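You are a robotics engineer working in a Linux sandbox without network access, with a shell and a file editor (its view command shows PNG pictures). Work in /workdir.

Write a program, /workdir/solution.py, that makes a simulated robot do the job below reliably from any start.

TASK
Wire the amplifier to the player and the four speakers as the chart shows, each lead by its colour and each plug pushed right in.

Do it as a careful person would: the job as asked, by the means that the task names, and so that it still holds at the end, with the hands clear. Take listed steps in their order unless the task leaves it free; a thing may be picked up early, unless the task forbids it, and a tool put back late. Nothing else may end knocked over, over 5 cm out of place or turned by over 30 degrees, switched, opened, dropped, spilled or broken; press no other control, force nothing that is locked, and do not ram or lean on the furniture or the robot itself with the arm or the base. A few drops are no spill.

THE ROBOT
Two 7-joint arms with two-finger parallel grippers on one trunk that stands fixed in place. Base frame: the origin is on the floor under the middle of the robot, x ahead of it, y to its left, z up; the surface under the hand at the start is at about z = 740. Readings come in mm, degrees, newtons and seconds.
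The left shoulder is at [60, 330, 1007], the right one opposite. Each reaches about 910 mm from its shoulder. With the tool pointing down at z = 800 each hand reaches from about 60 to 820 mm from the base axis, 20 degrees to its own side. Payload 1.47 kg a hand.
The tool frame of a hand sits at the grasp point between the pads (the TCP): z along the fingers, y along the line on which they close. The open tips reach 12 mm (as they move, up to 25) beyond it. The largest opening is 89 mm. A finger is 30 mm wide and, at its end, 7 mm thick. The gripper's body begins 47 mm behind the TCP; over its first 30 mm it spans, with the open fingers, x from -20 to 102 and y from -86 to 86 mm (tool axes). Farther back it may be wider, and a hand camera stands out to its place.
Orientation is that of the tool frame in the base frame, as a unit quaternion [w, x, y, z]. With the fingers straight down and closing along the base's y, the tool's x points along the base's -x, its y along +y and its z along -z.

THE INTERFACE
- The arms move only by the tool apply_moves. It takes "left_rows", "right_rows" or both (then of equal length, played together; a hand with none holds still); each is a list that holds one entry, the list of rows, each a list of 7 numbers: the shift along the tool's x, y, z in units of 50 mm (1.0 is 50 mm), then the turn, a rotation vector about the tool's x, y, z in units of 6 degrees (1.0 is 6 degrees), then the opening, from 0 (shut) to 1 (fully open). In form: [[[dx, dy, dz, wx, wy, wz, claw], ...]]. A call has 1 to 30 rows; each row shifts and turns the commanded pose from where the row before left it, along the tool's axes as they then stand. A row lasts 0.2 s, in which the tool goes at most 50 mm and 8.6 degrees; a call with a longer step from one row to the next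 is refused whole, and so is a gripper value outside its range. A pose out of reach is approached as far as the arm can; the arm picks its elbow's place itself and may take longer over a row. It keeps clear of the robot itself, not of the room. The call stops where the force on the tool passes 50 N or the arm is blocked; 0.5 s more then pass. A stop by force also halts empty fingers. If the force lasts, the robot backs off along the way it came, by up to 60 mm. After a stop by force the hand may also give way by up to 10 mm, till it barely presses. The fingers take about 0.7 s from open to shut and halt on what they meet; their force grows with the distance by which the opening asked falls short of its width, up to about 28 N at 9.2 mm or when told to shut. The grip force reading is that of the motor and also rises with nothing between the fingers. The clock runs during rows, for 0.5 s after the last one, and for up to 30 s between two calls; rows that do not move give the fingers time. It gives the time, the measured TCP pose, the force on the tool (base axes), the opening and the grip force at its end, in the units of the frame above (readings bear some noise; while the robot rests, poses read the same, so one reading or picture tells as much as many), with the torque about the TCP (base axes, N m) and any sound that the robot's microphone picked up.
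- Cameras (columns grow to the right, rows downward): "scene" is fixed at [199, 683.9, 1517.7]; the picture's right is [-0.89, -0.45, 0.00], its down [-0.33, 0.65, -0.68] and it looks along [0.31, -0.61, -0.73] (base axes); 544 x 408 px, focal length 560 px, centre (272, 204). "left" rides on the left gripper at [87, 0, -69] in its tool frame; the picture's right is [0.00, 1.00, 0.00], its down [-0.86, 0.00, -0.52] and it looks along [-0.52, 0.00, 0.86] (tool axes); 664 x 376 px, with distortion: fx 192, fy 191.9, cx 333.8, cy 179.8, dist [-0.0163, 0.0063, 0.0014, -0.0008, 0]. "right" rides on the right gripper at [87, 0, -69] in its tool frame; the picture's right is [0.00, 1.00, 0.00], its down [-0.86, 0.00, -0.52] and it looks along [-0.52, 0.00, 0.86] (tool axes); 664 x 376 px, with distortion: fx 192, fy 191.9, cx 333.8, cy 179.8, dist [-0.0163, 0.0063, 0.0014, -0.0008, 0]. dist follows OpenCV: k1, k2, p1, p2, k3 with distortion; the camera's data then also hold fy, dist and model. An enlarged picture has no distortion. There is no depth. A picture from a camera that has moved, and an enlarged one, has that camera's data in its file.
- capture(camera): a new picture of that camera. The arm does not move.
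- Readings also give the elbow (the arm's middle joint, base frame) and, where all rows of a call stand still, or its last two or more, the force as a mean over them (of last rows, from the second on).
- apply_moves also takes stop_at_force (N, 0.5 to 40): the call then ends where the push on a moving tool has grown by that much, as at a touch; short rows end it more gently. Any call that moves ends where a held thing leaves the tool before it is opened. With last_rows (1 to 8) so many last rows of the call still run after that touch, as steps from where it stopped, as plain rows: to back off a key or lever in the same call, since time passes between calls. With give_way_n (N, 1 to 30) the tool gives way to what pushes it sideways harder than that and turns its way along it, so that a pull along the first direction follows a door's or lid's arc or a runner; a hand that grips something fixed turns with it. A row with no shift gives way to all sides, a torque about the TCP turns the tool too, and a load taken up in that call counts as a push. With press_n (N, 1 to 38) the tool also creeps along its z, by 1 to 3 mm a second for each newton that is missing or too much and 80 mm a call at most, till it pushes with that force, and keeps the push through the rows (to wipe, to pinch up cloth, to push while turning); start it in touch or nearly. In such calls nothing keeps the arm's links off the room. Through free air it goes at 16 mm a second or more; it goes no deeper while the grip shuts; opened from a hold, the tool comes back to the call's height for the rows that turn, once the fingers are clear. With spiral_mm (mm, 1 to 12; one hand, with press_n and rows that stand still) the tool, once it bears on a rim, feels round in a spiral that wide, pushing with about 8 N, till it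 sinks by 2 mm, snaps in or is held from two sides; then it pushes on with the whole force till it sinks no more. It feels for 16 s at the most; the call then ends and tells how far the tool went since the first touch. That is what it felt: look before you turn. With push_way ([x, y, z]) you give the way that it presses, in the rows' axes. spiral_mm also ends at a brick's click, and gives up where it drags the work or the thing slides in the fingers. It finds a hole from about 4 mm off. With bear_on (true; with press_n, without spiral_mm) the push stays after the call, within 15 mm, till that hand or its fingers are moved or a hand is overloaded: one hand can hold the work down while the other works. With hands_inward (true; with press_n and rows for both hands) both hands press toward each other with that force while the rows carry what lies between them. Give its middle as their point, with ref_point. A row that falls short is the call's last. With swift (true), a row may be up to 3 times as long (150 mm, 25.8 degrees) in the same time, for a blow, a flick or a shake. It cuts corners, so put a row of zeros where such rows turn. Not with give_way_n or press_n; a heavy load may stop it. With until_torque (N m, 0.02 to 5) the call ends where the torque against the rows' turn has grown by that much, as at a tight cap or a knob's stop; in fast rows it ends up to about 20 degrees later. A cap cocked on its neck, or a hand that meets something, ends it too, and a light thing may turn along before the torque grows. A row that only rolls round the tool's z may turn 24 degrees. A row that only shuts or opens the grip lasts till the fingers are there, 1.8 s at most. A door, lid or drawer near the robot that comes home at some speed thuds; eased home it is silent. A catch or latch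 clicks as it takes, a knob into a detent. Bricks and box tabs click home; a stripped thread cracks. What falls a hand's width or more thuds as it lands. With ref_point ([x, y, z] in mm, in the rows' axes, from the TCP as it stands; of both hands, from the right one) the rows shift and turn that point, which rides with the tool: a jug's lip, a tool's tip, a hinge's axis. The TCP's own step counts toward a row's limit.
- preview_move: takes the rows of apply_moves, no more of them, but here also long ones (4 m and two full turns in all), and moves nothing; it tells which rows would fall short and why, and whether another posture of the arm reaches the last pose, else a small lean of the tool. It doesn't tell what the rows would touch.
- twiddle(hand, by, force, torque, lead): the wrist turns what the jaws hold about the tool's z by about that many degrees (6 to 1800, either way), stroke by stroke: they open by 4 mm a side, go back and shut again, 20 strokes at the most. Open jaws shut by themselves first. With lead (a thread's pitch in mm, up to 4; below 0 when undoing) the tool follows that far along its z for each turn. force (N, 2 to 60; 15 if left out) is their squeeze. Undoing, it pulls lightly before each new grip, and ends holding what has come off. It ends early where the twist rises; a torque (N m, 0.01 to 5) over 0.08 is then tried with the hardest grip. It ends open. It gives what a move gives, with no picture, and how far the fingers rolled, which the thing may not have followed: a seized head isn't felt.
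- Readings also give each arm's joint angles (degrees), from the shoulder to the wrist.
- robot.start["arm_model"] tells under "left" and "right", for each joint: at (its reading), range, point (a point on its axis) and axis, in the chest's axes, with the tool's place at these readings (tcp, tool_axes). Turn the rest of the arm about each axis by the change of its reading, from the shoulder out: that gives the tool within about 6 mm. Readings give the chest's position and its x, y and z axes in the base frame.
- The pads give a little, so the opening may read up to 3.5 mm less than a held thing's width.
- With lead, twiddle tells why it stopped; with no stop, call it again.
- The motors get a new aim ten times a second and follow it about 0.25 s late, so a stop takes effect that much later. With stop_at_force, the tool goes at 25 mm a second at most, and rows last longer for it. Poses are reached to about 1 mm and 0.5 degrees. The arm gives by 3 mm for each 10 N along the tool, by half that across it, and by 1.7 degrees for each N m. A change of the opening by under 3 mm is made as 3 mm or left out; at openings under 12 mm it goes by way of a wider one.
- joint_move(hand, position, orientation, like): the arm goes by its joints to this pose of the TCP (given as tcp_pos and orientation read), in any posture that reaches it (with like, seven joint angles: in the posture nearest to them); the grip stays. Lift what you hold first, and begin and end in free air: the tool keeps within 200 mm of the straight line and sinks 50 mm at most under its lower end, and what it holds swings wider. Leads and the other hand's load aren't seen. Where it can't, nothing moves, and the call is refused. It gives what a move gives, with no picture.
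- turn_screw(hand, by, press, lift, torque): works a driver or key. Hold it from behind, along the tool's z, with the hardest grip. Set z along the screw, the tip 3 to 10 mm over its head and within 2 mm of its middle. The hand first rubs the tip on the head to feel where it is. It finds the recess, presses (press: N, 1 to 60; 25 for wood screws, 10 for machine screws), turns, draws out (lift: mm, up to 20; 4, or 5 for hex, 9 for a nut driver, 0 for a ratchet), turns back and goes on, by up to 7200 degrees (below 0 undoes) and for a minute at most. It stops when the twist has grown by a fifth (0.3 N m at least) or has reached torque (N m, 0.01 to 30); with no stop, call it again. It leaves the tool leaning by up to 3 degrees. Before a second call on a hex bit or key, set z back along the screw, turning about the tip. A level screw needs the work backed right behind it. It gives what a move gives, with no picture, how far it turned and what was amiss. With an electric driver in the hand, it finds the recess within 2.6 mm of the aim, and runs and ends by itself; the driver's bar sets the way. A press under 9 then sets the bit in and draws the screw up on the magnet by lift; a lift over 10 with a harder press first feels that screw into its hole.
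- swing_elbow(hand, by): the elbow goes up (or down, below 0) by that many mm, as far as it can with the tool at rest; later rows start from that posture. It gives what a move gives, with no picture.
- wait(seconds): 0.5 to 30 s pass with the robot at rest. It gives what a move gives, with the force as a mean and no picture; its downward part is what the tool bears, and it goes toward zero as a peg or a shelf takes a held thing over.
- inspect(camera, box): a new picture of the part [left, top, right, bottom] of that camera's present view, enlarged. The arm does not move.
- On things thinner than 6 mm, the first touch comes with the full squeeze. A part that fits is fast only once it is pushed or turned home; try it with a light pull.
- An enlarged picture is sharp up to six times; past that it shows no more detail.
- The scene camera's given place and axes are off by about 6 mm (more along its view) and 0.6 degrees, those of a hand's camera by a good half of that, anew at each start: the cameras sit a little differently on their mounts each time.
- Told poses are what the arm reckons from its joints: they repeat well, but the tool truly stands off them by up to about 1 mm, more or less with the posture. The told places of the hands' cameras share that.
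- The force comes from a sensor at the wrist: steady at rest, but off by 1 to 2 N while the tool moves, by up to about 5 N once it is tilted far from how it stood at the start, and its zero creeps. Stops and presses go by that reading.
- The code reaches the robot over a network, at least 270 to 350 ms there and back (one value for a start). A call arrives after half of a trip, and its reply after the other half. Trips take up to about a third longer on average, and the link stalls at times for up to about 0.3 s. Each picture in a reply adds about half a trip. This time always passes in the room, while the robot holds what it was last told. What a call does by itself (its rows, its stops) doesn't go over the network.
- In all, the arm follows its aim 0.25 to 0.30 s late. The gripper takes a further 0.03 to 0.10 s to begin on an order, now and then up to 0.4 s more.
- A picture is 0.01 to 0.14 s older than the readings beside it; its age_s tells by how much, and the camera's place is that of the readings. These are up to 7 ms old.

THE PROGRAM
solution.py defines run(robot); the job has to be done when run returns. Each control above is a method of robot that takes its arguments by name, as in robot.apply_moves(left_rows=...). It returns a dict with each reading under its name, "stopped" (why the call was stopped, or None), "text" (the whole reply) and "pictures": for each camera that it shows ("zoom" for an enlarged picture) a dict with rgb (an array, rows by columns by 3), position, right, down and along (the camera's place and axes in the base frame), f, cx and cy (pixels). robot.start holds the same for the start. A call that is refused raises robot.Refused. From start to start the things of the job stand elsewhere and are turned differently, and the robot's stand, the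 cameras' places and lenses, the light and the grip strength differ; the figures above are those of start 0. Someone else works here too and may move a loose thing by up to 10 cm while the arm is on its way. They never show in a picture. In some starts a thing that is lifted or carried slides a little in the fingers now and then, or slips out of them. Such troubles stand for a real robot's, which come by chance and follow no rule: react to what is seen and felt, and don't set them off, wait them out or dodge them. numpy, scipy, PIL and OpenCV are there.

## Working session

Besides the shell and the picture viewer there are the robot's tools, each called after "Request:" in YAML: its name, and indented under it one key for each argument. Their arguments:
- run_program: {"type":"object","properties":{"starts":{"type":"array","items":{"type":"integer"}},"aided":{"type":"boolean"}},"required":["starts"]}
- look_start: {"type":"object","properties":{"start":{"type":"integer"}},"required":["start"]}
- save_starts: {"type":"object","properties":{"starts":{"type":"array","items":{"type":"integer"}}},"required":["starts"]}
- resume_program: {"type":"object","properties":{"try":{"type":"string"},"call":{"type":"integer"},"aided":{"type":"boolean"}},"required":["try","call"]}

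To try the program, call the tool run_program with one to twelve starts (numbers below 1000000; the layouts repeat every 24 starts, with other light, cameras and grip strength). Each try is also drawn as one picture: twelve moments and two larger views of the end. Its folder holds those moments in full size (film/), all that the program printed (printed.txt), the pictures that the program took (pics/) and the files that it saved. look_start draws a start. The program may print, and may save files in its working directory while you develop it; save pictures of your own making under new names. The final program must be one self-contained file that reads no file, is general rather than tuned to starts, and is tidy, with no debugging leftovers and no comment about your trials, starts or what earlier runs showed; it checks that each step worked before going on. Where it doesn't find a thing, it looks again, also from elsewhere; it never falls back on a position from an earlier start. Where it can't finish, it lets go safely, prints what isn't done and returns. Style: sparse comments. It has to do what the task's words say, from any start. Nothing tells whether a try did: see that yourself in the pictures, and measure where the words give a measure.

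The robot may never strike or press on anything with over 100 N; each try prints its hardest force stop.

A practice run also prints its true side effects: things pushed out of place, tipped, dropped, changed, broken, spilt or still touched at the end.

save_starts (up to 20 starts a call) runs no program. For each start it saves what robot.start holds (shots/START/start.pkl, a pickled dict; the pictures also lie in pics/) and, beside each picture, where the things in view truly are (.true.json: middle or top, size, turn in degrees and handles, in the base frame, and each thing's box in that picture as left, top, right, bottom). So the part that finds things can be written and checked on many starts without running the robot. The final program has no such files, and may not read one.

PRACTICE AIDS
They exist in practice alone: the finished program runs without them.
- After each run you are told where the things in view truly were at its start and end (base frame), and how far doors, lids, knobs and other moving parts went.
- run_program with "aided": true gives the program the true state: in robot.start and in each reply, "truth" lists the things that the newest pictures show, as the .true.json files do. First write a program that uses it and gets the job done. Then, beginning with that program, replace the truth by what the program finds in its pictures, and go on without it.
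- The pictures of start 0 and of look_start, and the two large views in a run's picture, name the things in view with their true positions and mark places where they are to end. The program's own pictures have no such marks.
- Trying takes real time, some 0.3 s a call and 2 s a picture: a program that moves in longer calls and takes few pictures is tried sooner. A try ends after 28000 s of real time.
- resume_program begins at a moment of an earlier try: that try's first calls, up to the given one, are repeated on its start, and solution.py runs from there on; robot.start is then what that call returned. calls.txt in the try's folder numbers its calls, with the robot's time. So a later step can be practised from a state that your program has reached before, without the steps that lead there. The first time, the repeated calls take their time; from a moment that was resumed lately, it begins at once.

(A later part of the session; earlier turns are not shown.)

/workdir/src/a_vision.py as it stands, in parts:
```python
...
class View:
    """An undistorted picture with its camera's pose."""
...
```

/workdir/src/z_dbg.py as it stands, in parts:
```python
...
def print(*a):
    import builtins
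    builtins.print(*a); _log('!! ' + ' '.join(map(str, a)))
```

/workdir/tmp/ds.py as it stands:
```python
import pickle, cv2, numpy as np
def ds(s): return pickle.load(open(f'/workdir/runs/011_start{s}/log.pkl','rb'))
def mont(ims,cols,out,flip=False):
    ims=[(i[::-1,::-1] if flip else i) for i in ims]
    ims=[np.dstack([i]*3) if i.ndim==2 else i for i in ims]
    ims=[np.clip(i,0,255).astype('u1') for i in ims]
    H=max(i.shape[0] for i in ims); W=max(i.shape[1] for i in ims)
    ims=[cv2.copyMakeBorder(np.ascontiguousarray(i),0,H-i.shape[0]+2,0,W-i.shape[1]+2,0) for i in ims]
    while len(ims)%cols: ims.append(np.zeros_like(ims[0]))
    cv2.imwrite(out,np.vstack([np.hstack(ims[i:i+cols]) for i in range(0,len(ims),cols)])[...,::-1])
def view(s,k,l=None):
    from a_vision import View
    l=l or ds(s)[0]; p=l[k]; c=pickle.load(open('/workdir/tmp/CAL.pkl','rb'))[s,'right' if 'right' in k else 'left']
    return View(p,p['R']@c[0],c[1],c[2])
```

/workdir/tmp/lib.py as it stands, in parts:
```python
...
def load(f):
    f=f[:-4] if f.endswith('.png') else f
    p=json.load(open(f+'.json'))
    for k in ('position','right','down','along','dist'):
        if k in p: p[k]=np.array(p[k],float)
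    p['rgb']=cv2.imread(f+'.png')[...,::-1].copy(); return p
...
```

```bash
cd /workdir; cut -c1-260 runs/013_start0/log.txt
```

```text
    l t2 n6 aim(310.1,479.9,1026.8) yaw41/0 at(310.0,480.0,1025.8) F(-0.30,-0.20,0.10) w88.8 j42,-64,-44,136,-39,97,-126  
    r t4 n4 aim(345.0,-140.0,905.0) yaw0/-22 at(344.4,-140.6,905.3) F(0.10,-0.20,0.20) w88.8 j31,-5,-4,131,10,73,-157  
[3] calibrated right (-1.14,-3.7,-1.48) (0,0,0.51) (1.03,1.01,0.97) 0.58
    r t8 n9 aim(310.1,-480.1,1026.8) yaw-41/0 at(310.2,-479.5,1026.6) F(0.00,-0.10,0.10) w88.8 j2,-42,-24,139,-16,81,-153  
    l t10 n7 aim(345.0,260.0,905.0) yaw0/-22 at(345.6,260.5,904.5) F(-0.40,-0.40,-0.20) w88.8 j90,-42,-71,137,-28,83,-139  
[10] calibrated left (-6.1,-1.16,3.7) (0,0,0.61) (1.04,1.00,0.96) 0.61
    l t13 n7 aim(410.0,340.0,1030.0) yaw12/22 at(409.6,340.3,1030.5) F(0.30,0.40,-0.30) w88.8 j60,-61,-40,146,-52,75,-127  
    view 1
[13] survey AMPLIFIER(485.3,136.8,0.12,0.94) RL(433.2,322.4,1.31,0.96) FL(468.6,432.0,-1.70,0.96)
    l t19 n6 aim(410.0,90.0,1030.0) yaw0/22 at(409.9,90.9,1030.2) F(0.50,0.60,-0.20) w88.8 j85,-30,-37,134,-40,61,-114  
    view 2
[18] survey AMPLIFIER(484.8,139.3,-0.05,0.93) PLAYER(459.1,-66.3,-3.4,0.93)
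    l t23 n6 aim(410.0,-160.0,1030.0) yaw0/22 at(410.7,-159.6,1030.7) F(0.50,0.30,0.20) w88.8 j92,18,-37,92,-9,61,-119  
    view 3
[23] survey PLAYER(458.9,-64.4,-3.7,0.92) RR(468.0,-280.6,-5.3,0.96) FR(470.9,-181.7,4.4,0.96)
    l t29 n8 aim(460.6,139.2,890.0) yaw0/6 at(461.5,138.8,889.8) F(0.10,-0.30,0.10) w88.8 j74,-3,-47,135,-8,42,-148  
    l t30 n2 aim(460.6,139.2,806.4) yaw0/6 at(461.6,138.4,806.6) F(-0.20,-0.60,-0.70) w88.8 j76,13,-49,138,14,28,-163  
    l t32 n1 aim(460.6,139.2,806.4) yaw0/6 at(461.1,139.3,806.4) F(0.30,-0.20,-0.10) w88.8 j76,13,-49,139,14,28,-163 {'stop_at_force': 8} 
    l t35 n32 aim(538.6,139.2,806.4) yaw0/6 at(469.6,138.5,805.1) F(0.10,0.00,0.00) w88.8 j74,14,-47,136,15,30,-165 {'stop_at_force': 10} ["stopped in row 7 (left hand): the force on the tool changed by as much as was asked; the commanded pose now lies on the 
[34] pushed AMPLIFIER 485.8 stopped in row 7 (left hand): the force on the tool changed by as much as was asked; the commanded pose now lies on the row's line, as far along as the tool got
    l t36 n1 aim(459.6,138.5,805.1) yaw0/6 at(459.7,138.7,806.0) F(0.50,0.30,0.00) w88.8 j75,12,-48,139,13,28,-163  
    l t37 n2 aim(459.6,138.5,890.0) yaw0/6 at(459.4,140.1,890.9) F(0.10,-0.50,0.10) w88.8 j80,-5,-53,135,-10,42,-147  
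    l t39 n5 aim(350.0,284.6,920.0) yaw25/0 at(349.1,285.4,919.2) F(0.40,0.20,-0.30) w88.8 j53,-44,-40,154,-30,65,-121  
    l t43 n15 aim(350.0,284.6,920.0) yaw341/0 at(349.2,285.8,918.9) F(0.40,-0.30,0.10) w88.8 j-14,-36,22,155,15,59,158  
    l t45 n4 aim(442.3,430.8,890.0) yaw360/6 at(441.6,431.3,889.1) F(0.20,-0.10,0.00) w43.6 j-30,-12,15,145,8,41,158  
    l t48 n2 aim(442.3,430.8,817.7) yaw360/6 at(442.4,431.7,817.3) F(0.00,0.00,-0.20) w43.6 j-31,-2,15,149,6,27,160  
    l t49 n1 aim(442.3,430.8,817.7) yaw360/6 at(442.5,431.6,817.4) F(0.20,0.20,-0.30) w43.6 j-31,-2,15,149,6,27,160 {'stop_at_force': 8} 
    l t52 n17 aim(482.4,430.8,817.7) yaw360/6 at(468.4,431.9,817.7) F(-0.80,0.00,-0.40) w43.6 j-30,3,15,144,2,28,163 {'stop_at_force': 10} ["stopped in row 15 (left hand): the force on the tool changed by as much as was asked; the commanded pose now lies on th
[52] pushed FL 485.8 stopped in row 15 (left hand): the force on the tool changed by as much as was asked; the commanded pose now lies on the row's line, as far along as the tool got
    l t54 n1 aim(458.4,431.9,817.7) yaw360/6 at(459.0,431.7,818.0) F(0.30,-0.30,-0.10) w43.6 j-30,1,15,146,3,27,162  
    l t55 n2 aim(458.4,431.9,890.0) yaw360/6 at(457.6,431.1,889.9) F(0.20,0.20,-0.40) w43.6 j-30,-10,14,142,6,41,160  
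    l t56 n3 aim(407.0,323.3,890.0) yaw360/6 at(406.2,323.1,889.9) F(0.40,0.30,-0.30) w43.6 j-21,-24,23,154,13,43,171  
    l t58 n2 aim(407.0,323.3,817.7) yaw360/6 at(407.6,323.3,817.5) F(0.10,-0.10,-0.20) w43.6 j-23,-11,26,158,11,26,173  
    l t59 n1 aim(407.0,323.3,817.7) yaw360/6 at(407.6,323.4,817.7) F(0.30,0.40,0.00) w43.6 j-23,-12,26,158,11,26,173 {'stop_at_force': 8} 
    l t62 n8 aim(442.4,323.3,817.7) yaw360/6 at(442.8,322.9,817.3) F(0.10,0.10,0.10) w43.6 j-40,-5,42,152,8,26,176 {'stop_at_force': 10} 
    l t65 n16 aim(482.4,323.3,817.7) yaw360/6 at(468.6,322.6,816.6) F(-1.20,0.70,0.20) w43.6 j-96,-5,98,146,11,28,173 {'stop_at_force': 10} ["stopped in row 13 (left hand): the force on the tool changed by as much as was asked; the commanded pose now lies on t
[65] pushed RL 486.0 stopped in row 13 (left hand): the force on the tool changed by as much as was asked; the commanded pose now lies on the row's line, as far along as the tool got
    l t66 n1 aim(458.6,322.6,816.6) yaw360/6 at(459.3,322.8,817.0) F(0.30,-0.20,-0.20) w43.6 j-76,-5,79,148,11,26,173  
    l t68 n2 aim(458.6,322.6,890.0) yaw360/6 at(458.1,322.4,890.0) F(0.90,0.10,-0.20) w43.6 j-59,-22,60,144,27,45,161  
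    l t71 n6 aim(310.1,479.9,1026.8) yaw360/0 at(309.8,478.7,1027.6) F(0.00,-0.10,-0.10) w43.6 j-60,-41,21,140,14,80,134  
    r t74 n11 aim(430.9,-66.9,890.0) yaw0/6 at(431.4,-68.2,889.9) F(0.30,0.00,0.20) w74.0 j33,-0,3,132,-5,44,-140  
    r t77 n2 aim(430.9,-66.9,811.7) yaw0/6 at(431.2,-67.1,811.5) F(0.10,0.10,0.00) w74.0 j33,9,3,136,-8,30,-137  
    r t78 n1 aim(430.9,-66.9,811.7) yaw0/6 at(431.1,-67.2,811.4) F(0.20,0.10,0.00) w74.0 j33,9,3,136,-8,30,-137 {'stop_at_force': 8} 
    r t82 n21 aim(483.0,-66.9,811.7) yaw0/6 at(469.6,-67.4,810.6) F(-1.60,-0.10,1.00) w74.0 j31,14,3,128,-8,33,-141 {'stop_at_force': 10} ["stopped in row 19 (right hand): the force on the tool changed by as much as was asked; the commanded pose now lies on th
[82] pushed PLAYER 486.3 stopped in row 19 (right hand): the force on the tool changed by as much as was asked; the commanded pose now lies on the row's line, as far along as the tool got
    r t83 n1 aim(459.6,-67.4,810.6) yaw0/6 at(460.2,-67.9,810.3) F(0.00,-0.10,0.00) w74.0 j31,13,3,131,-7,31,-140  
    r t84 n2 aim(459.6,-67.4,890.0) yaw0/6 at(459.0,-68.1,890.6) F(0.10,-0.30,-0.10) w74.0 j30,4,5,128,-5,44,-142  
    r t86 n3 aim(442.8,-178.6,890.0) yaw0/6 at(441.8,-179.3,889.2) F(-0.30,0.00,0.10) w44.0 j24,-9,-2,142,-3,41,-155  
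    r t87 n2 aim(442.8,-178.6,817.7) yaw0/6 at(442.4,-179.0,817.4) F(-0.10,0.00,0.20) w44.0 j23,1,-1,146,-4,28,-154  
    r t88 n1 aim(442.8,-178.6,817.7) yaw0/6 at(442.2,-179.0,817.5) F(0.20,-0.10,0.00) w44.0 j23,1,-1,146,-4,28,-154 {'stop_at_force': 8} 
    r t92 n16 aim(482.4,-178.6,817.7) yaw0/6 at(468.9,-179.5,817.4) F(-1.30,-0.10,0.10) w44.0 j22,5,-2,140,-3,29,-157 {'stop_at_force': 10} ["stopped in row 14 (right hand): the force on the tool changed by as much as was asked; the commanded pose now lies on 
[92] pushed FR 486.3 stopped in row 14 (right hand): the force on the tool changed by as much as was asked; the commanded pose now lies on the row's line, as far along as the tool got
    r t93 n1 aim(458.9,-179.5,817.4) yaw0/6 at(459.4,-179.2,816.7) F(0.10,-0.10,-0.10) w44.0 j23,4,-2,142,-5,28,-154  
    r t94 n2 aim(458.9,-179.5,890.0) yaw0/6 at(458.7,-178.6,890.1) F(-0.20,-0.20,-0.30) w44.0 j23,-6,-1,139,-4,41,-155  
    r t96 n3 aim(439.3,-284.3,890.0) yaw0/6 at(438.5,-283.9,889.9) F(0.20,0.00,0.00) w44.0 j17,-15,-10,148,-5,41,-169  
    r t97 n2 aim(439.3,-284.3,817.7) yaw0/6 at(439.8,-284.0,817.6) F(0.10,-0.10,-0.10) w44.0 j17,-4,-10,152,-4,26,-170  
    r t98 n1 aim(439.3,-284.3,817.7) yaw0/6 at(439.6,-283.9,817.7) F(0.00,-0.10,0.10) w44.0 j17,-4,-10,152,-4,26,-170 {'stop_at_force': 8} 
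    r t102 n18 aim(482.4,-284.3,817.7) yaw0/6 at(468.9,-283.7,817.8) F(-1.20,-0.30,0.60) w44.0 j17,1,-10,146,-1,28,-172 {'stop_at_force': 10} ["stopped in row 16 (right hand): the force on the tool changed by as much as was asked; the commanded pose now lies o
[102] pushed RR 486.3 stopped in row 16 (right hand): the force on the tool changed by as much as was asked; the commanded pose now lies on the row's line, as far along as the tool got
    r t103 n1 aim(458.9,-283.7,817.8) yaw-0/6 at(459.5,-283.5,817.4) F(-0.10,0.10,-0.10) w44.0 j17,-1,-10,148,-2,26,-172  
    r t105 n2 aim(458.9,-283.7,890.0) yaw-0/6 at(458.1,-283.5,889.2) F(0.10,0.20,-0.20) w44.0 j17,-11,-10,144,-4,40,-170  
    r t108 n9 aim(365.8,88.7,960.0) yaw0/-10 at(366.1,89.2,959.0) F(0.00,0.10,0.20) w88.8 j38,15,14,99,4,72,-129  
    view 4
[108] search blue (((388.8,86.7),-100.0,1.23),((352.8,91.7),-100.0,1.23))
    r t112 n13 aim(310.1,-480.1,1026.8) yaw-41/0 at(307.2,-480.3,1025.5) F(0.40,0.00,0.20) w88.8 j4,-43,-26,140,-18,81,-152  
    l t114 n5 aim(441.0,323.3,970.0) yaw349/15 at(441.5,322.7,971.7) F(0.90,0.40,-0.40) w88.8 j-46,-37,41,145,36,55,142  
    view 5
[114] locate RL (485.3,323.1,0.11) 0.97
[114] grip 0.07 left (260.0,7,23,False,True,False)
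    l t118 n13 aim(319.8,98.9,880.0) yaw260/0 at(322.2,97.5,879.6) F(0.30,0.40,-0.40) w30.0 j-16,-28,57,148,30,53,99  
    view 6
    l t121 n2 aim(388.8,86.7,880.0) yaw260/0 at(390.9,86.7,881.2) F(0.00,0.30,-0.20) w30.0 j-34,-13,69,137,16,48,105  
    view 7
[121] measure blue (388.8,86.7,746.0) (386.8,81.6,745.7) ((387.5,83.5,745.6),-98.9,1.85,0.89)
[121] grip 0.07 left (261.5,7,23,False,True,False)
    l t124 n1 aim(388.6,90.3,880.0) yaw262/0 at(390.5,89.8,881.1) F(-0.10,0.30,-0.10) w22.8 j-34,-14,69,137,17,48,105  
    l t126 n4 aim(388.6,90.3,788.9) yaw262/0 at(391.7,89.7,789.8) F(0.10,0.10,0.10) w22.8 j-28,17,62,140,-28,34,138  
    l t128 n8 aim(388.6,90.3,766.9) yaw262/0 at(392.1,90.4,767.2) F(0.50,0.40,-0.30) w22.8 j-22,21,55,140,-34,32,143 {'stop_at_force': 4} 
    l t129 n1 aim(388.6,90.3,766.9) yaw262/0 at(391.9,90.4,767.3) F(0.50,0.20,-0.10) w12.0 j-22,21,55,140,-34,32,143  
[129] held (-7.7,-0.00,21.2)
    l t131 n4 aim(388.6,90.3,828.2) yaw262/0 at(391.3,90.3,827.9) F(0.50,0.20,-0.50) w12.0 j-40,8,76,140,-12,38,127  
    l t135 n14 aim(428.6,323.1,828.2) yaw360/0 at(429.8,323.1,828.9) F(0.10,0.80,-0.40) w11.6 j-68,-15,70,148,22,39,165  
    l t136 n1 aim(428.6,323.1,828.2) yaw366/0 at(429.8,323.3,828.6) F(0.60,0.20,-0.30) w11.6 j-70,-16,73,148,25,39,168  
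    l t138 n6 aim(436.6,323.1,806.2) yaw360/0 at(437.9,323.1,806.8) F(0.30,0.10,-0.20) w11.6 j-87,-18,91,146,30,37,159 {'stop_at_force': 6} 
    view 8
[138] sight (-0.79,0.14,0.00) 0.46 slip -1.60 0.94
    l t140 n2 aim(445.9,322.9,805.4) yaw360/0 at(446.9,322.4,805.6) F(-0.20,0.30,-0.10) w11.6 j-93,-18,96,145,30,37,159  
    l t143 n12 aim(445.9,322.9,805.4) yaw360/0 at(461.3,322.8,805.4) F(-10.5,-0.40,3.4) w11.6 j-101,-20,103,141,32,39,158 {'press_n': 11, 'push_way': [-1, 0, 0]} 
[143] depth 9.9
    l t146 n9 aim(461.3,322.8,805.4) yaw361/0 at(462.9,322.9,804.6) F(-19.5,-0.90,8.6) w11.6 j-103,-21,105,140,32,40,158 {'press_n': 19, 'push_way': [-1, 0, 0]} 
[145] depth 11.2
    l t149 n9 aim(462.9,322.9,804.6) yaw360/0 at(464.6,322.8,803.6) F(-27.1,-1.50,10.5) w11.2 j-104,-22,106,139,33,41,158 {'press_n': 26, 'push_way': [-1, 0, 0]} 
[148] depth 12.6
    l t151 n9 aim(464.6,322.8,803.6) yaw361/0 at(468.9,323.0,802.0) F(-31.7,-1.10,8.6) w11.2 j-107,-23,108,137,34,42,157 {'press_n': 33, 'push_way': [-1, 0, 0]} 
[151] depth 16.7
    l t152 n1 aim(468.9,323.0,802.0) yaw361/0 at(469.8,322.9,801.7) F(-30.8,-2.60,8.1) w11.2 j-105,-22,108,139,34,40,157  
    l t154 n1 aim(468.9,323.0,802.0) yaw361/0 at(470.2,327.2,800.8) F(-29.0,5.5,3.9) w23.2 j-105,-21,107,140,35,37,155  
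    l t155 n2 aim(468.9,323.0,865.0) yaw361/0 at(482.1,323.3,869.4) F(-1.40,0.90,1.80) w24.0 j-84,-22,84,136,30,48,159  
    view 9
[154] gap blue 1.60 0.03 1.00 ring (0.00,0.00,0.00) 0.07
[154] RESULT blue (RL,0.00) False None
    l t156 n1 aim(468.9,323.0,890.0) yaw361/0 at(481.5,323.2,894.4) F(0.30,0.40,0.30) w24.0 j-79,-24,76,135,30,52,158  
    l t160 n7 aim(350.0,206.1,960.0) yaw312/0 at(359.8,206.3,958.7) F(0.30,0.30,-0.20) w24.0 j-33,-46,47,145,34,71,124  
    l t164 n15 aim(350.0,206.1,960.0) yaw0/0 at(360.2,206.4,958.5) F(0.40,0.20,0.10) w24.0 j32,-30,-8,147,-6,61,-152  
    l t166 n3 aim(365.8,89.2,960.0) yaw0/-10 at(374.9,89.2,958.6) F(-0.10,-0.10,0.00) w88.4 j39,-9,-4,127,4,68,-146  
    view 10
[165] search blue (((389.8,203.2),-50.0,1.23),((449.8,359.2),0.00,0.87))
    l t168 n1 aim(365.8,88.7,960.0) yaw0/-10 at(374.9,89.3,958.7) F(-0.30,-0.20,0.00) w88.4 j39,-9,-3,127,4,68,-146  
    view 11
[168] search blue (((389.8,202.7),-50.0,1.23),((449.8,358.7),0.00,0.87))
    l t171 n2 aim(300.0,88.7,960.0) yaw0/-10 at(308.9,89.2,955.5) F(-0.10,0.00,-0.50) w88.4 j41,-19,0,137,5,68,-141  
    view 12
[170] search blue (((389.8,202.7),-50.0,1.20),((409.8,356.7),10.0,0.99))
    l t174 n7 aim(440.3,323.1,970.0) yaw9/15 at(449.8,323.0,973.1) F(0.50,0.50,-0.10) w88.4 j22,-29,-18,147,-18,45,-156  
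    view 13
[174] locate RL (447.9,323.1,-1.56) 0.94
    l t177 n2 aim(421.7,322.0,890.0) yaw0/6 at(435.0,322.6,892.1) F(0.00,0.50,0.00) w44.0 j27,-20,-26,151,-14,40,-169  
    l t178 n2 aim(421.7,322.0,817.7) yaw0/6 at(436.3,321.1,862.2) F(-0.80,1.20,2.50) w44.0 j28,-15,-28,153,-13,33,-170  ['stops so far: 1, the hardest at 67 N', 'stopped in row 2 (left hand): the force on the tool passed its limit at 67 N (the readings are fro
!! Setback: the left hand was held up
    l t180 n1 aim(436.3,321.1,890.0) yaw-0/6 at(436.7,321.7,890.0) F(0.40,0.60,-0.10) w44.0 j28,-17,-27,148,-12,42,-170  ['stops so far: 1, the hardest at 67 N']
    l t182 n6 aim(365.8,88.7,960.0) yaw0/-10 at(367.4,89.2,959.0) F(0.20,0.10,-0.30) w88.8 j43,-8,-8,126,5,71,-147  ['stops so far: 1, the hardest at 67 N']
    view 14
[182] search red (((418.8,-25.3),80.0,1.22),((383.8,-17.3),80.0,1.21))
    l t185 n4 aim(441.3,-66.9,970.0) yaw0/15 at(443.3,-66.8,968.0) F(0.20,0.40,-0.50) w88.8 j50,9,0,109,-14,54,-122  ['stops so far: 1, the hardest at 67 N']
    view 15
[185] locate PLAYER (486.0,-66.8,0.25) 0.88
[185] grip 0.08 left (80.0,7,23,False,True,False)
    l t190 n11 aim(349.8,-13.1,880.0) yaw80/0 at(350.8,-13.6,879.6) F(0.10,0.10,0.30) w29.6 j51,3,-1,129,-0,48,-50  ['stops so far: 1, the hardest at 67 N']
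    view 16
    l t191 n2 aim(418.8,-25.3,880.0) yaw80/0 at(420.6,-25.2,877.8) F(-0.20,0.10,0.20) w29.6 j50,13,-6,116,2,51,-57  ['stops so far: 1, the hardest at 67 N']
    view 17
[191] measure red (418.8,-25.3,746.0) (417.8,-23.1,745.5) ((418.2,-25.6,746.2),77.2,2.34,0.90)
[191] grip 0.08 left (76.8,7,23,False,True,False)
    l t194 n1 aim(416.8,-32.2,880.0) yaw77/0 at(417.6,-32.6,878.3) F(-0.30,0.20,-0.20) w22.8 j51,14,-6,116,2,51,-59  ['stops so far: 1, the hardest at 67 N']
    l t196 n4 aim(416.8,-32.2,788.9) yaw77/0 at(417.2,-32.6,787.5) F(-0.10,0.10,0.30) w22.8 j49,23,-4,119,2,38,-59  ['stops so far: 1, the hardest at 67 N']
    l t198 n8 aim(416.8,-32.2,766.9) yaw77/0 at(417.3,-32.2,765.6) F(0.00,0.00,0.10) w22.8 j49,26,-4,120,3,35,-60 {'stop_at_force': 4} ['stops so far: 1, the hardest at 67 N']
    l t200 n1 aim(416.8,-32.2,766.9) yaw77/0 at(417.3,-31.9,765.6) F(0.00,0.20,-0.20) w12.0 j49,26,-4,120,3,35,-60  ['stops so far: 1, the hardest at 67 N']
[199] held (-6.5,0.00,19.6)
    l t201 n3 aim(416.8,-32.2,826.6) yaw77/0 at(417.3,-31.9,825.4) F(-0.20,0.40,-0.40) w12.0 j49,18,-4,118,2,44,-59  ['stops so far: 1, the hardest at 67 N']
    l t204 n11 aim(430.6,-88.8,826.6) yaw0/0 at(431.5,-89.2,825.4) F(0.50,0.10,0.10) w11.2 j41,27,9,105,-5,48,-128  ['stops so far: 1, the hardest at 67 N']
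    l t206 n6 aim(438.6,-88.8,804.6) yaw0/0 at(439.2,-88.5,802.7) F(0.00,0.30,0.00) w11.2 j40,30,8,104,-6,46,-128 {'stop_at_force': 6} ['stops so far: 1, the hardest at 67 N']
    view 18
[206] sight (-1.25,-0.51,0.00) 0.49 slip 1.40 0.95
    l t208 n2 aim(445.4,-90.0,806.7) yaw0/0 at(446.1,-90.4,805.2) F(0.00,0.60,-0.40) w11.2 j40,31,8,103,-6,47,-128  ['stops so far: 1, the hardest at 67 N']
    l t212 n12 aim(445.4,-90.0,806.7) yaw0/0 at(461.1,-89.7,804.4) F(-10.5,4.3,2.50) w11.2 j39,33,8,99,-6,49,-130 {'press_n': 11, 'push_way': [-1, 0, 0]} ['stops so far: 1, the hardest at 67 N']
[211] depth 10.8
    l t214 n9 aim(461.1,-89.7,804.4) yaw0/0 at(466.4,-89.6,804.1) F(-18.5,7.8,6.1) w11.2 j39,34,8,98,-6,50,-130 {'press_n': 19, 'push_way': [-1, 0, 0]} ['heard: snap', 'stops so far: 1, the hardest at 67 N']
[214] depth 16.1
    l t215 n1 aim(466.4,-89.6,804.1) yaw0/0 at(466.2,-89.2,803.6) F(-17.3,8.1,5.8) w11.2 j38,33,8,99,-6,48,-130  ['stops so far: 1, the hardest at 67 N']
    l t217 n1 aim(466.4,-89.6,804.1) yaw0/0 at(466.2,-89.2,803.7) F(0.10,-0.20,-0.20) w24.0 j38,33,8,99,-6,48,-130  ['stops so far: 1, the hardest at 67 N']
    l t219 n2 aim(466.4,-89.6,865.0) yaw0/0 at(475.7,-88.6,865.0) F(0.10,0.80,0.20) w24.0 j37,28,10,96,-6,55,-131  ['stops so far: 1, the hardest at 67 N']
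    view 19
[218] gap red -0.20 0.75 1.00 ring (0.58,0.14,0.00) 0.20
[218] RESULT red (PLAYER,-22.0) True -0.20
    l t220 n1 aim(466.4,-89.6,890.0) yaw0/0 at(475.3,-89.2,890.7) F(0.20,0.30,0.00) w24.0 j37,26,10,95,-5,58,-131  ['stops so far: 1, the hardest at 67 N']
    l t222 n4 aim(365.8,-21.3,960.0) yaw0/-10 at(373.4,-19.5,958.7) F(0.10,0.30,-0.10) w88.8 j32,5,13,112,6,70,-137  ['stops so far: 1, the hardest at 67 N']
    view 20
[222] search red (((381.8,-17.3),70.0,1.23))
    l t225 n4 aim(440.8,139.2,970.0) yaw0/15 at(448.5,140.9,968.8) F(0.00,1.10,0.30) w88.8 j23,-17,5,138,-8,44,-147  ['stops so far: 1, the hardest at 67 N']
    view 21
[224] locate AMPLIFIER (485.8,138.8,0.16) 0.90
[224] grip 0.00 left (70.0,7,23,False,True,False)
    l t228 n10 aim(316.0,6.7,880.0) yaw70/0 at(324.5,7.6,877.3) F(0.00,0.90,0.10) w29.6 j27,-4,24,137,2,45,-60  ['stops so far: 1, the hardest at 67 N']
    view 22
    l t230 n2 aim(381.8,-17.3,880.0) yaw70/0 at(391.0,-16.9,878.7) F(0.00,0.10,0.00) w29.6 j25,8,22,124,-4,48,-60  ['stops so far: 1, the hardest at 67 N']
    view 23
[230] measure red (381.8,-17.3,746.0) (380.8,-18.3,746.0) ((380.0,-18.4,746.2),71.9,1.18,0.90)
[230] grip 0.00 left (71.6,7,23,False,True,False)
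    l t233 n1 aim(377.9,-25.1,880.0) yaw72/0 at(386.7,-24.9,878.9) F(0.20,0.20,-0.20) w22.8 j26,9,22,123,-5,48,-58  ['stops so far: 1, the hardest at 67 N']
    l t235 n4 aim(377.9,-25.1,788.9) yaw72/0 at(387.6,-25.6,787.5) F(0.20,0.70,0.10) w22.8 j28,20,20,126,-12,35,-53  ['stops so far: 1, the hardest at 67 N']
    l t237 n8 aim(377.9,-25.1,766.9) yaw72/0 at(387.9,-25.3,774.4) F(0.20,0.50,0.50) w22.8 j28,22,19,126,-13,33,-52 {'stop_at_force': 4} ['stops so far: 1, the hardest at 67 N', "stopped in row 7 (left hand): the force on the tool changed by as much as was ask
    l t238 n1 aim(387.9,-25.3,774.7) yaw71/0 at(387.9,-25.4,774.3) F(0.40,0.30,0.10) w22.8 j28,22,20,126,-13,34,-52  ['stops so far: 1, the hardest at 67 N']
!! Setback: a finger landed on something
    l t240 n3 aim(387.9,-25.3,890.0) yaw71/0 at(388.1,-25.2,890.5) F(0.40,0.10,-0.20) w22.8 j24,8,24,121,-4,51,-58  ['stops so far: 1, the hardest at 67 N']
[239] real 214.4
```

View /workdir/runs/013_start0/film.png

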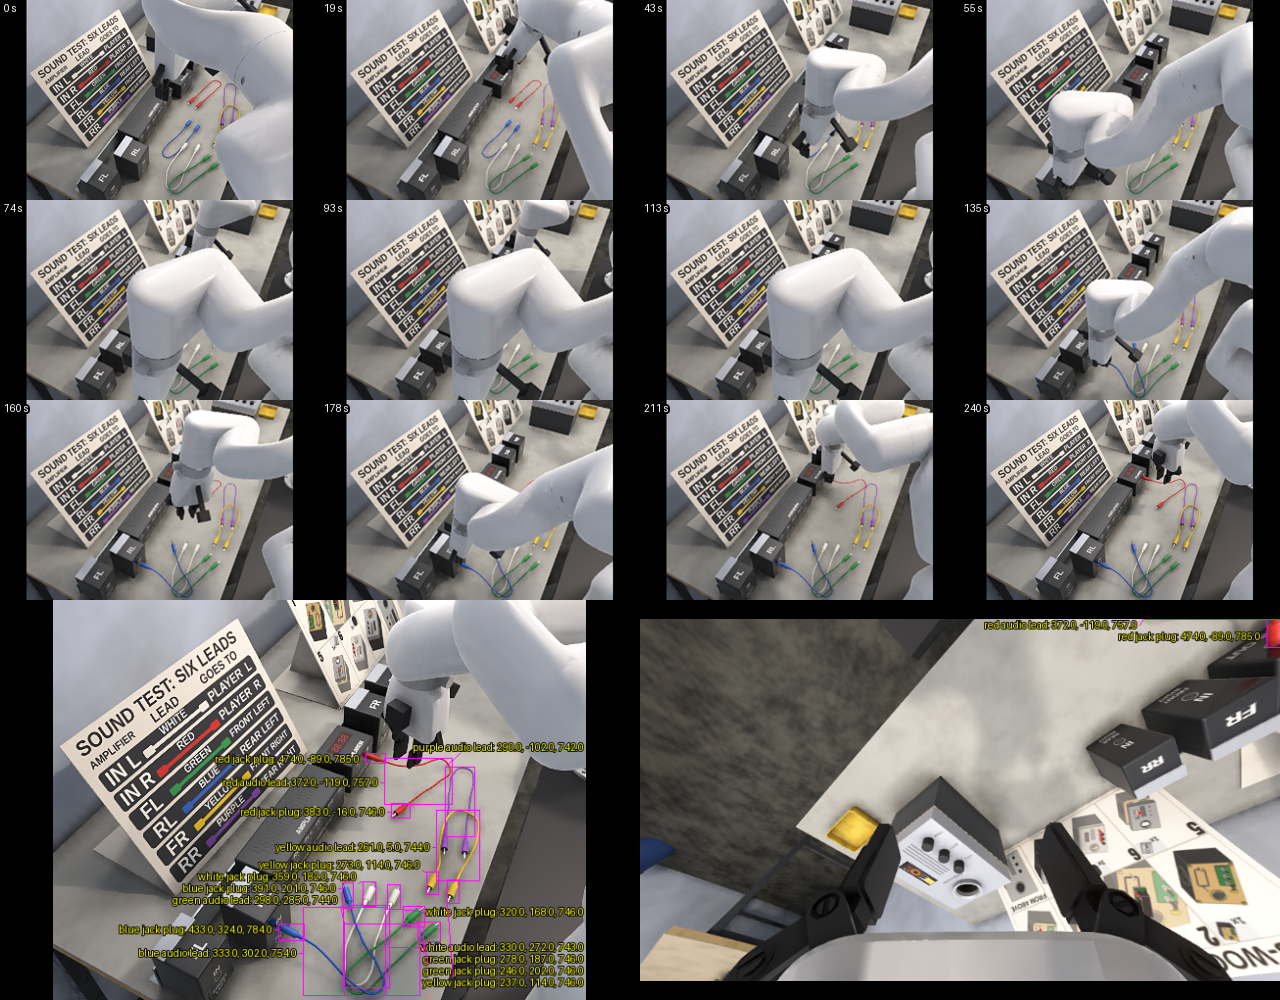

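```bash
cd /workdir; cat > tmp/vw.py <<'E'
import sys, pickle, cv2, numpy as np
sys.path[:0]=['/workdir/tmp','/workdir/src']
from ds import mont
import glob
def rundir(r): return r if '/' in r else glob.glob('/workdir/runs/%s'%r)[0]
def views(run):
    out={}
    with open(rundir(run)+'/views.pkl','rb') as f:
        while True:
            try: v=pickle.load(f)
            except EOFError: break
            out[v[0]]=v
    return out
def getview(V,n):
    from a_vision import View
    _,p,sh,roll,cast,pos,frame,w,side=V[n]; p=dict(p); p['rgb']=cv2.imdecode(p['rgb'],1); v=View(p,sh,roll,cast); v.tcp,v.frame,v.width=pos,frame,w; return v
if __name__=='__main__':
    ims=[]
    for a in sys.argv[1:]:
        if 'start' in a: V=views(a); tag=a; continue
        im=cv2.imdecode(V[int(a)][1]['rgb'],1)[::-1,::-1].copy(); cv2.putText(im,tag[4:]+' '+a,(3,16),0,.55,(255,255,0),2); ims.append(im)
    if len(ims)>6: ims=[cv2.resize(i,None,fx=.7,fy=.7,interpolation=cv2.INTER_AREA) for i in ims]
    mont(ims,2 if len(ims)<=6 else 3,'/workdir/tmp/m0.png')
E
python tmp/vw.py 013_start0 7 8 9 18 19 10; grep -n "" runs/013_start0/calls.txt | sed -n '58,70p;102,112p' | cut -c1-150
```

```text
58:58 118.5 s apply_moves
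59:59 118.8 s inspect
60:60 121.1 s apply_moves
61:61 121.4 s inspect
62:62 124.0 s apply_moves
63:63 125.6 s apply_moves
64:64 128.1 s apply_moves
65:65 129.4 s apply_moves
66:66 131.1 s apply_moves
67:67 134.8 s apply_moves
68:68 135.9 s apply_moves
69:69 138.0 s apply_moves
70:70 138.3 s inspect
102:102 194.3 s apply_moves
103:103 196.0 s apply_moves
104:104 198.5 s apply_moves
105:105 199.7 s apply_moves
106:106 201.2 s apply_moves
107:107 204.3 s apply_moves
108:108 206.4 s apply_moves
109:109 206.7 s inspect
110:110 208.2 s apply_moves
111:111 211.5 s apply_moves
112:112 214.1 s apply_moves
```

View /workdir/tmp/m0.png

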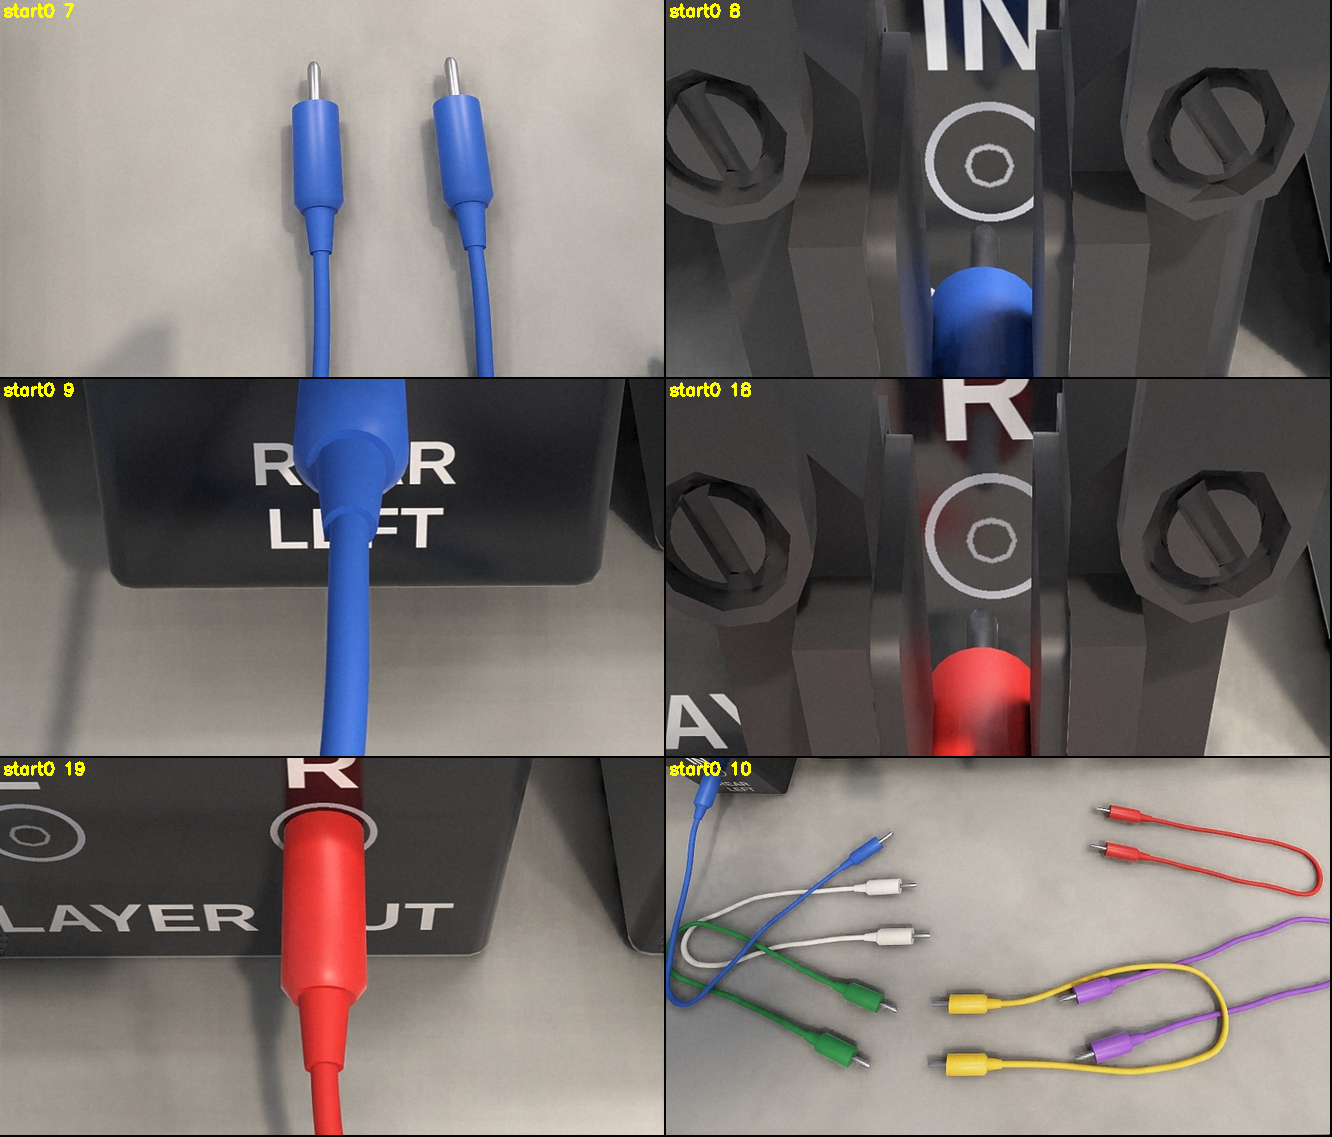

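```bash
cd /workdir; cat > solution.py <<'E'
def run(robot):
    def call(rows,**k):
        try: r=robot.apply_moves(left_rows=[rows],**k)
        except robot.Refused as e: print('refused',e); return
        odd=[l[:260] for l in r['text'].split('\n') if not l.startswith(('left_','right_','chest','time_s')) and 'allow a turn' not in l]
        print(r['time_s'],k,r['left_tcp_pos'],r['left_orientation'],r['left_ft_force'],r['left_ft_torque'],r['left_grip_width'],odd)
    Z=[[0.]*7]
    print(robot.start['left_tcp_pos'],robot.start['left_orientation'])
    for f,n in ((10,10),(14,6),(18,6),(22,6)):
        call(Z*n,press_n=f,push_way=[-1,0,0],give_way_n=1.5)
    robot.inspect(camera='left',box=[270,225,400,300])
    call(Z*6,press_n=1,push_way=[-1,0,0])
    call([[0.]*6+[.27]])
    call([[0,0,-.5,0,0,0,.27]]*2)
    robot.inspect(camera='left',box=[270,160,400,235])
E
```

```text
(no output)
```

Request:
resume_program:
  try: "013_start0"
  call: 71

```text
start 0: the program ran to its end; ended at 156 s after 9 calls; force stops 0; side effects: none; picture: runs/014_start0/film.png
truly, at the start (base frame, mm): white audio lead middle [344.0, 271.0, 743.0]; white jack plug middle [361.0, 181.0, 746.0], turned 170.0 degrees; white jack plug middle [320.0, 167.0, 746.0], turned -2.0 degrees; red audio lead middle [380.0, -115.0, 743.0]; red jack plug middle [420.0, -23.0, 746.0], turned -14.0 degrees; red jack plug middle [385.0, -15.0, 746.0], turned 167.0 degrees; green audio lead middle [307.0, 281.0, 744.0]; green jack plug middle [279.0, 187.0, 746.0], turned 154.0 degrees; green jack plug middle [247.0, 203.0, 746.0], turned 152.0 degrees; blue audio lead middle [388.0, 181.0, 743.0]; blue jack plug middle [387.0, 84.0, 746.0], turned 171.0 degrees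; blue jack plug middle [351.0, 89.0, 746.0], turned -9.0 degrees; yellow audio lead middle [261.0, 5.0, 744.0]; yellow jack plug middle [273.0, 114.0, 746.0], turned -177.0 degrees; yellow jack plug middle [237.0, 114.0, 746.0], turned -1.0 degrees; purple audio lead middle [292.0, -102.0, 742.0]
truly, at the end (base frame, mm): white audio lead middle [330.0, 272.0, 743.0]; white jack plug middle [359.0, 182.0, 746.0], turned 2.0 degrees; white jack plug middle [320.0, 168.0, 746.0], turned -180.0 degrees; red audio lead middle [380.0, -115.0, 743.0]; red jack plug middle [420.0, -23.0, 746.0], turned -14.0 degrees; red jack plug middle [385.0, -15.0, 746.0], turned 167.0 degrees; green audio lead middle [297.0, 285.0, 745.0]; green jack plug middle [277.0, 188.0, 746.0], turned 160.0 degrees; green jack plug middle [245.0, 203.0, 746.0], turned 158.0 degrees; blue audio lead middle [361.0, 311.0, 755.0]; blue jack plug middle [473.0, 323.0, 785.0], turned 91.0 degrees; blue jack plug middle [389.0, 198.0, 746.0], turned -135.0 degrees; yellow audio lead middle [261.0, 5.0, 744.0]; yellow jack plug middle [273.0, 114.0, 746.0], turned -177.0 degrees; yellow jack plug middle [237.0, 114.0, 746.0], turned -1.0 degrees; purple audio lead middle [292.0, -102.0, 742.0]
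[447.0, 322.5, 805.7] [0.004, -0.005, 1.0, 0.0]
142.8 {'press_n': 10, 'push_way': [-1, 0, 0], 'give_way_n': 1.5} [461.0, 322.5, 805.7] [-0.002, -0.005, 1.0, 0.0] [-7.6, -0.1, -0.1] [-0.01, 0.15, 0.0] 11.6 []
144.9 {'press_n': 14, 'push_way': [-1, 0, 0], 'give_way_n': 1.5} [462.0, 322.7, 805.9] [-0.006, -0.006, 1.0, 0.0] [-14.9, 0.2, 2.1] [-0.07, 0.22, 0.0] 11.6 []
147.0 {'press_n': 18, 'push_way': [-1, 0, 0], 'give_way_n': 1.5} [462.8, 322.8, 806.2] [-0.01, -0.006, 1.0, 0.0] [-18.0, 0.8, 1.6] [-0.09, 0.3, 0.02] 11.6 []
149.1 {'press_n': 22, 'push_way': [-1, 0, 0], 'give_way_n': 1.5} [467.3, 322.8, 805.8] [-0.011, -0.004, 1.0, 0.0] [-19.6, -0.1, 0.0] [-0.07, 0.41, -0.05] 11.6 ['heard: snap']
151.7 {'press_n': 1, 'push_way': [-1, 0, 0]} [466.4, 322.6, 808.5] [0.0, -0.005, 1.0, 0.001] [-2.3, 0.9, -5.0] [-0.03, 0.29, -0.01] 11.6 []
153.8 {} [466.6, 322.4, 808.7] [0.0, -0.005, 1.0, 0.001] [0.1, 0.0, -0.4] [0.0, 0.02, 0.01] 24.0 []
155.0 {} [467.9, 322.4, 860.6] [0.005, -0.005, 1.0, -0.001] [-0.2, 0.6, -0.2] [-0.08, -0.01, 0.01] 24.0 []
```

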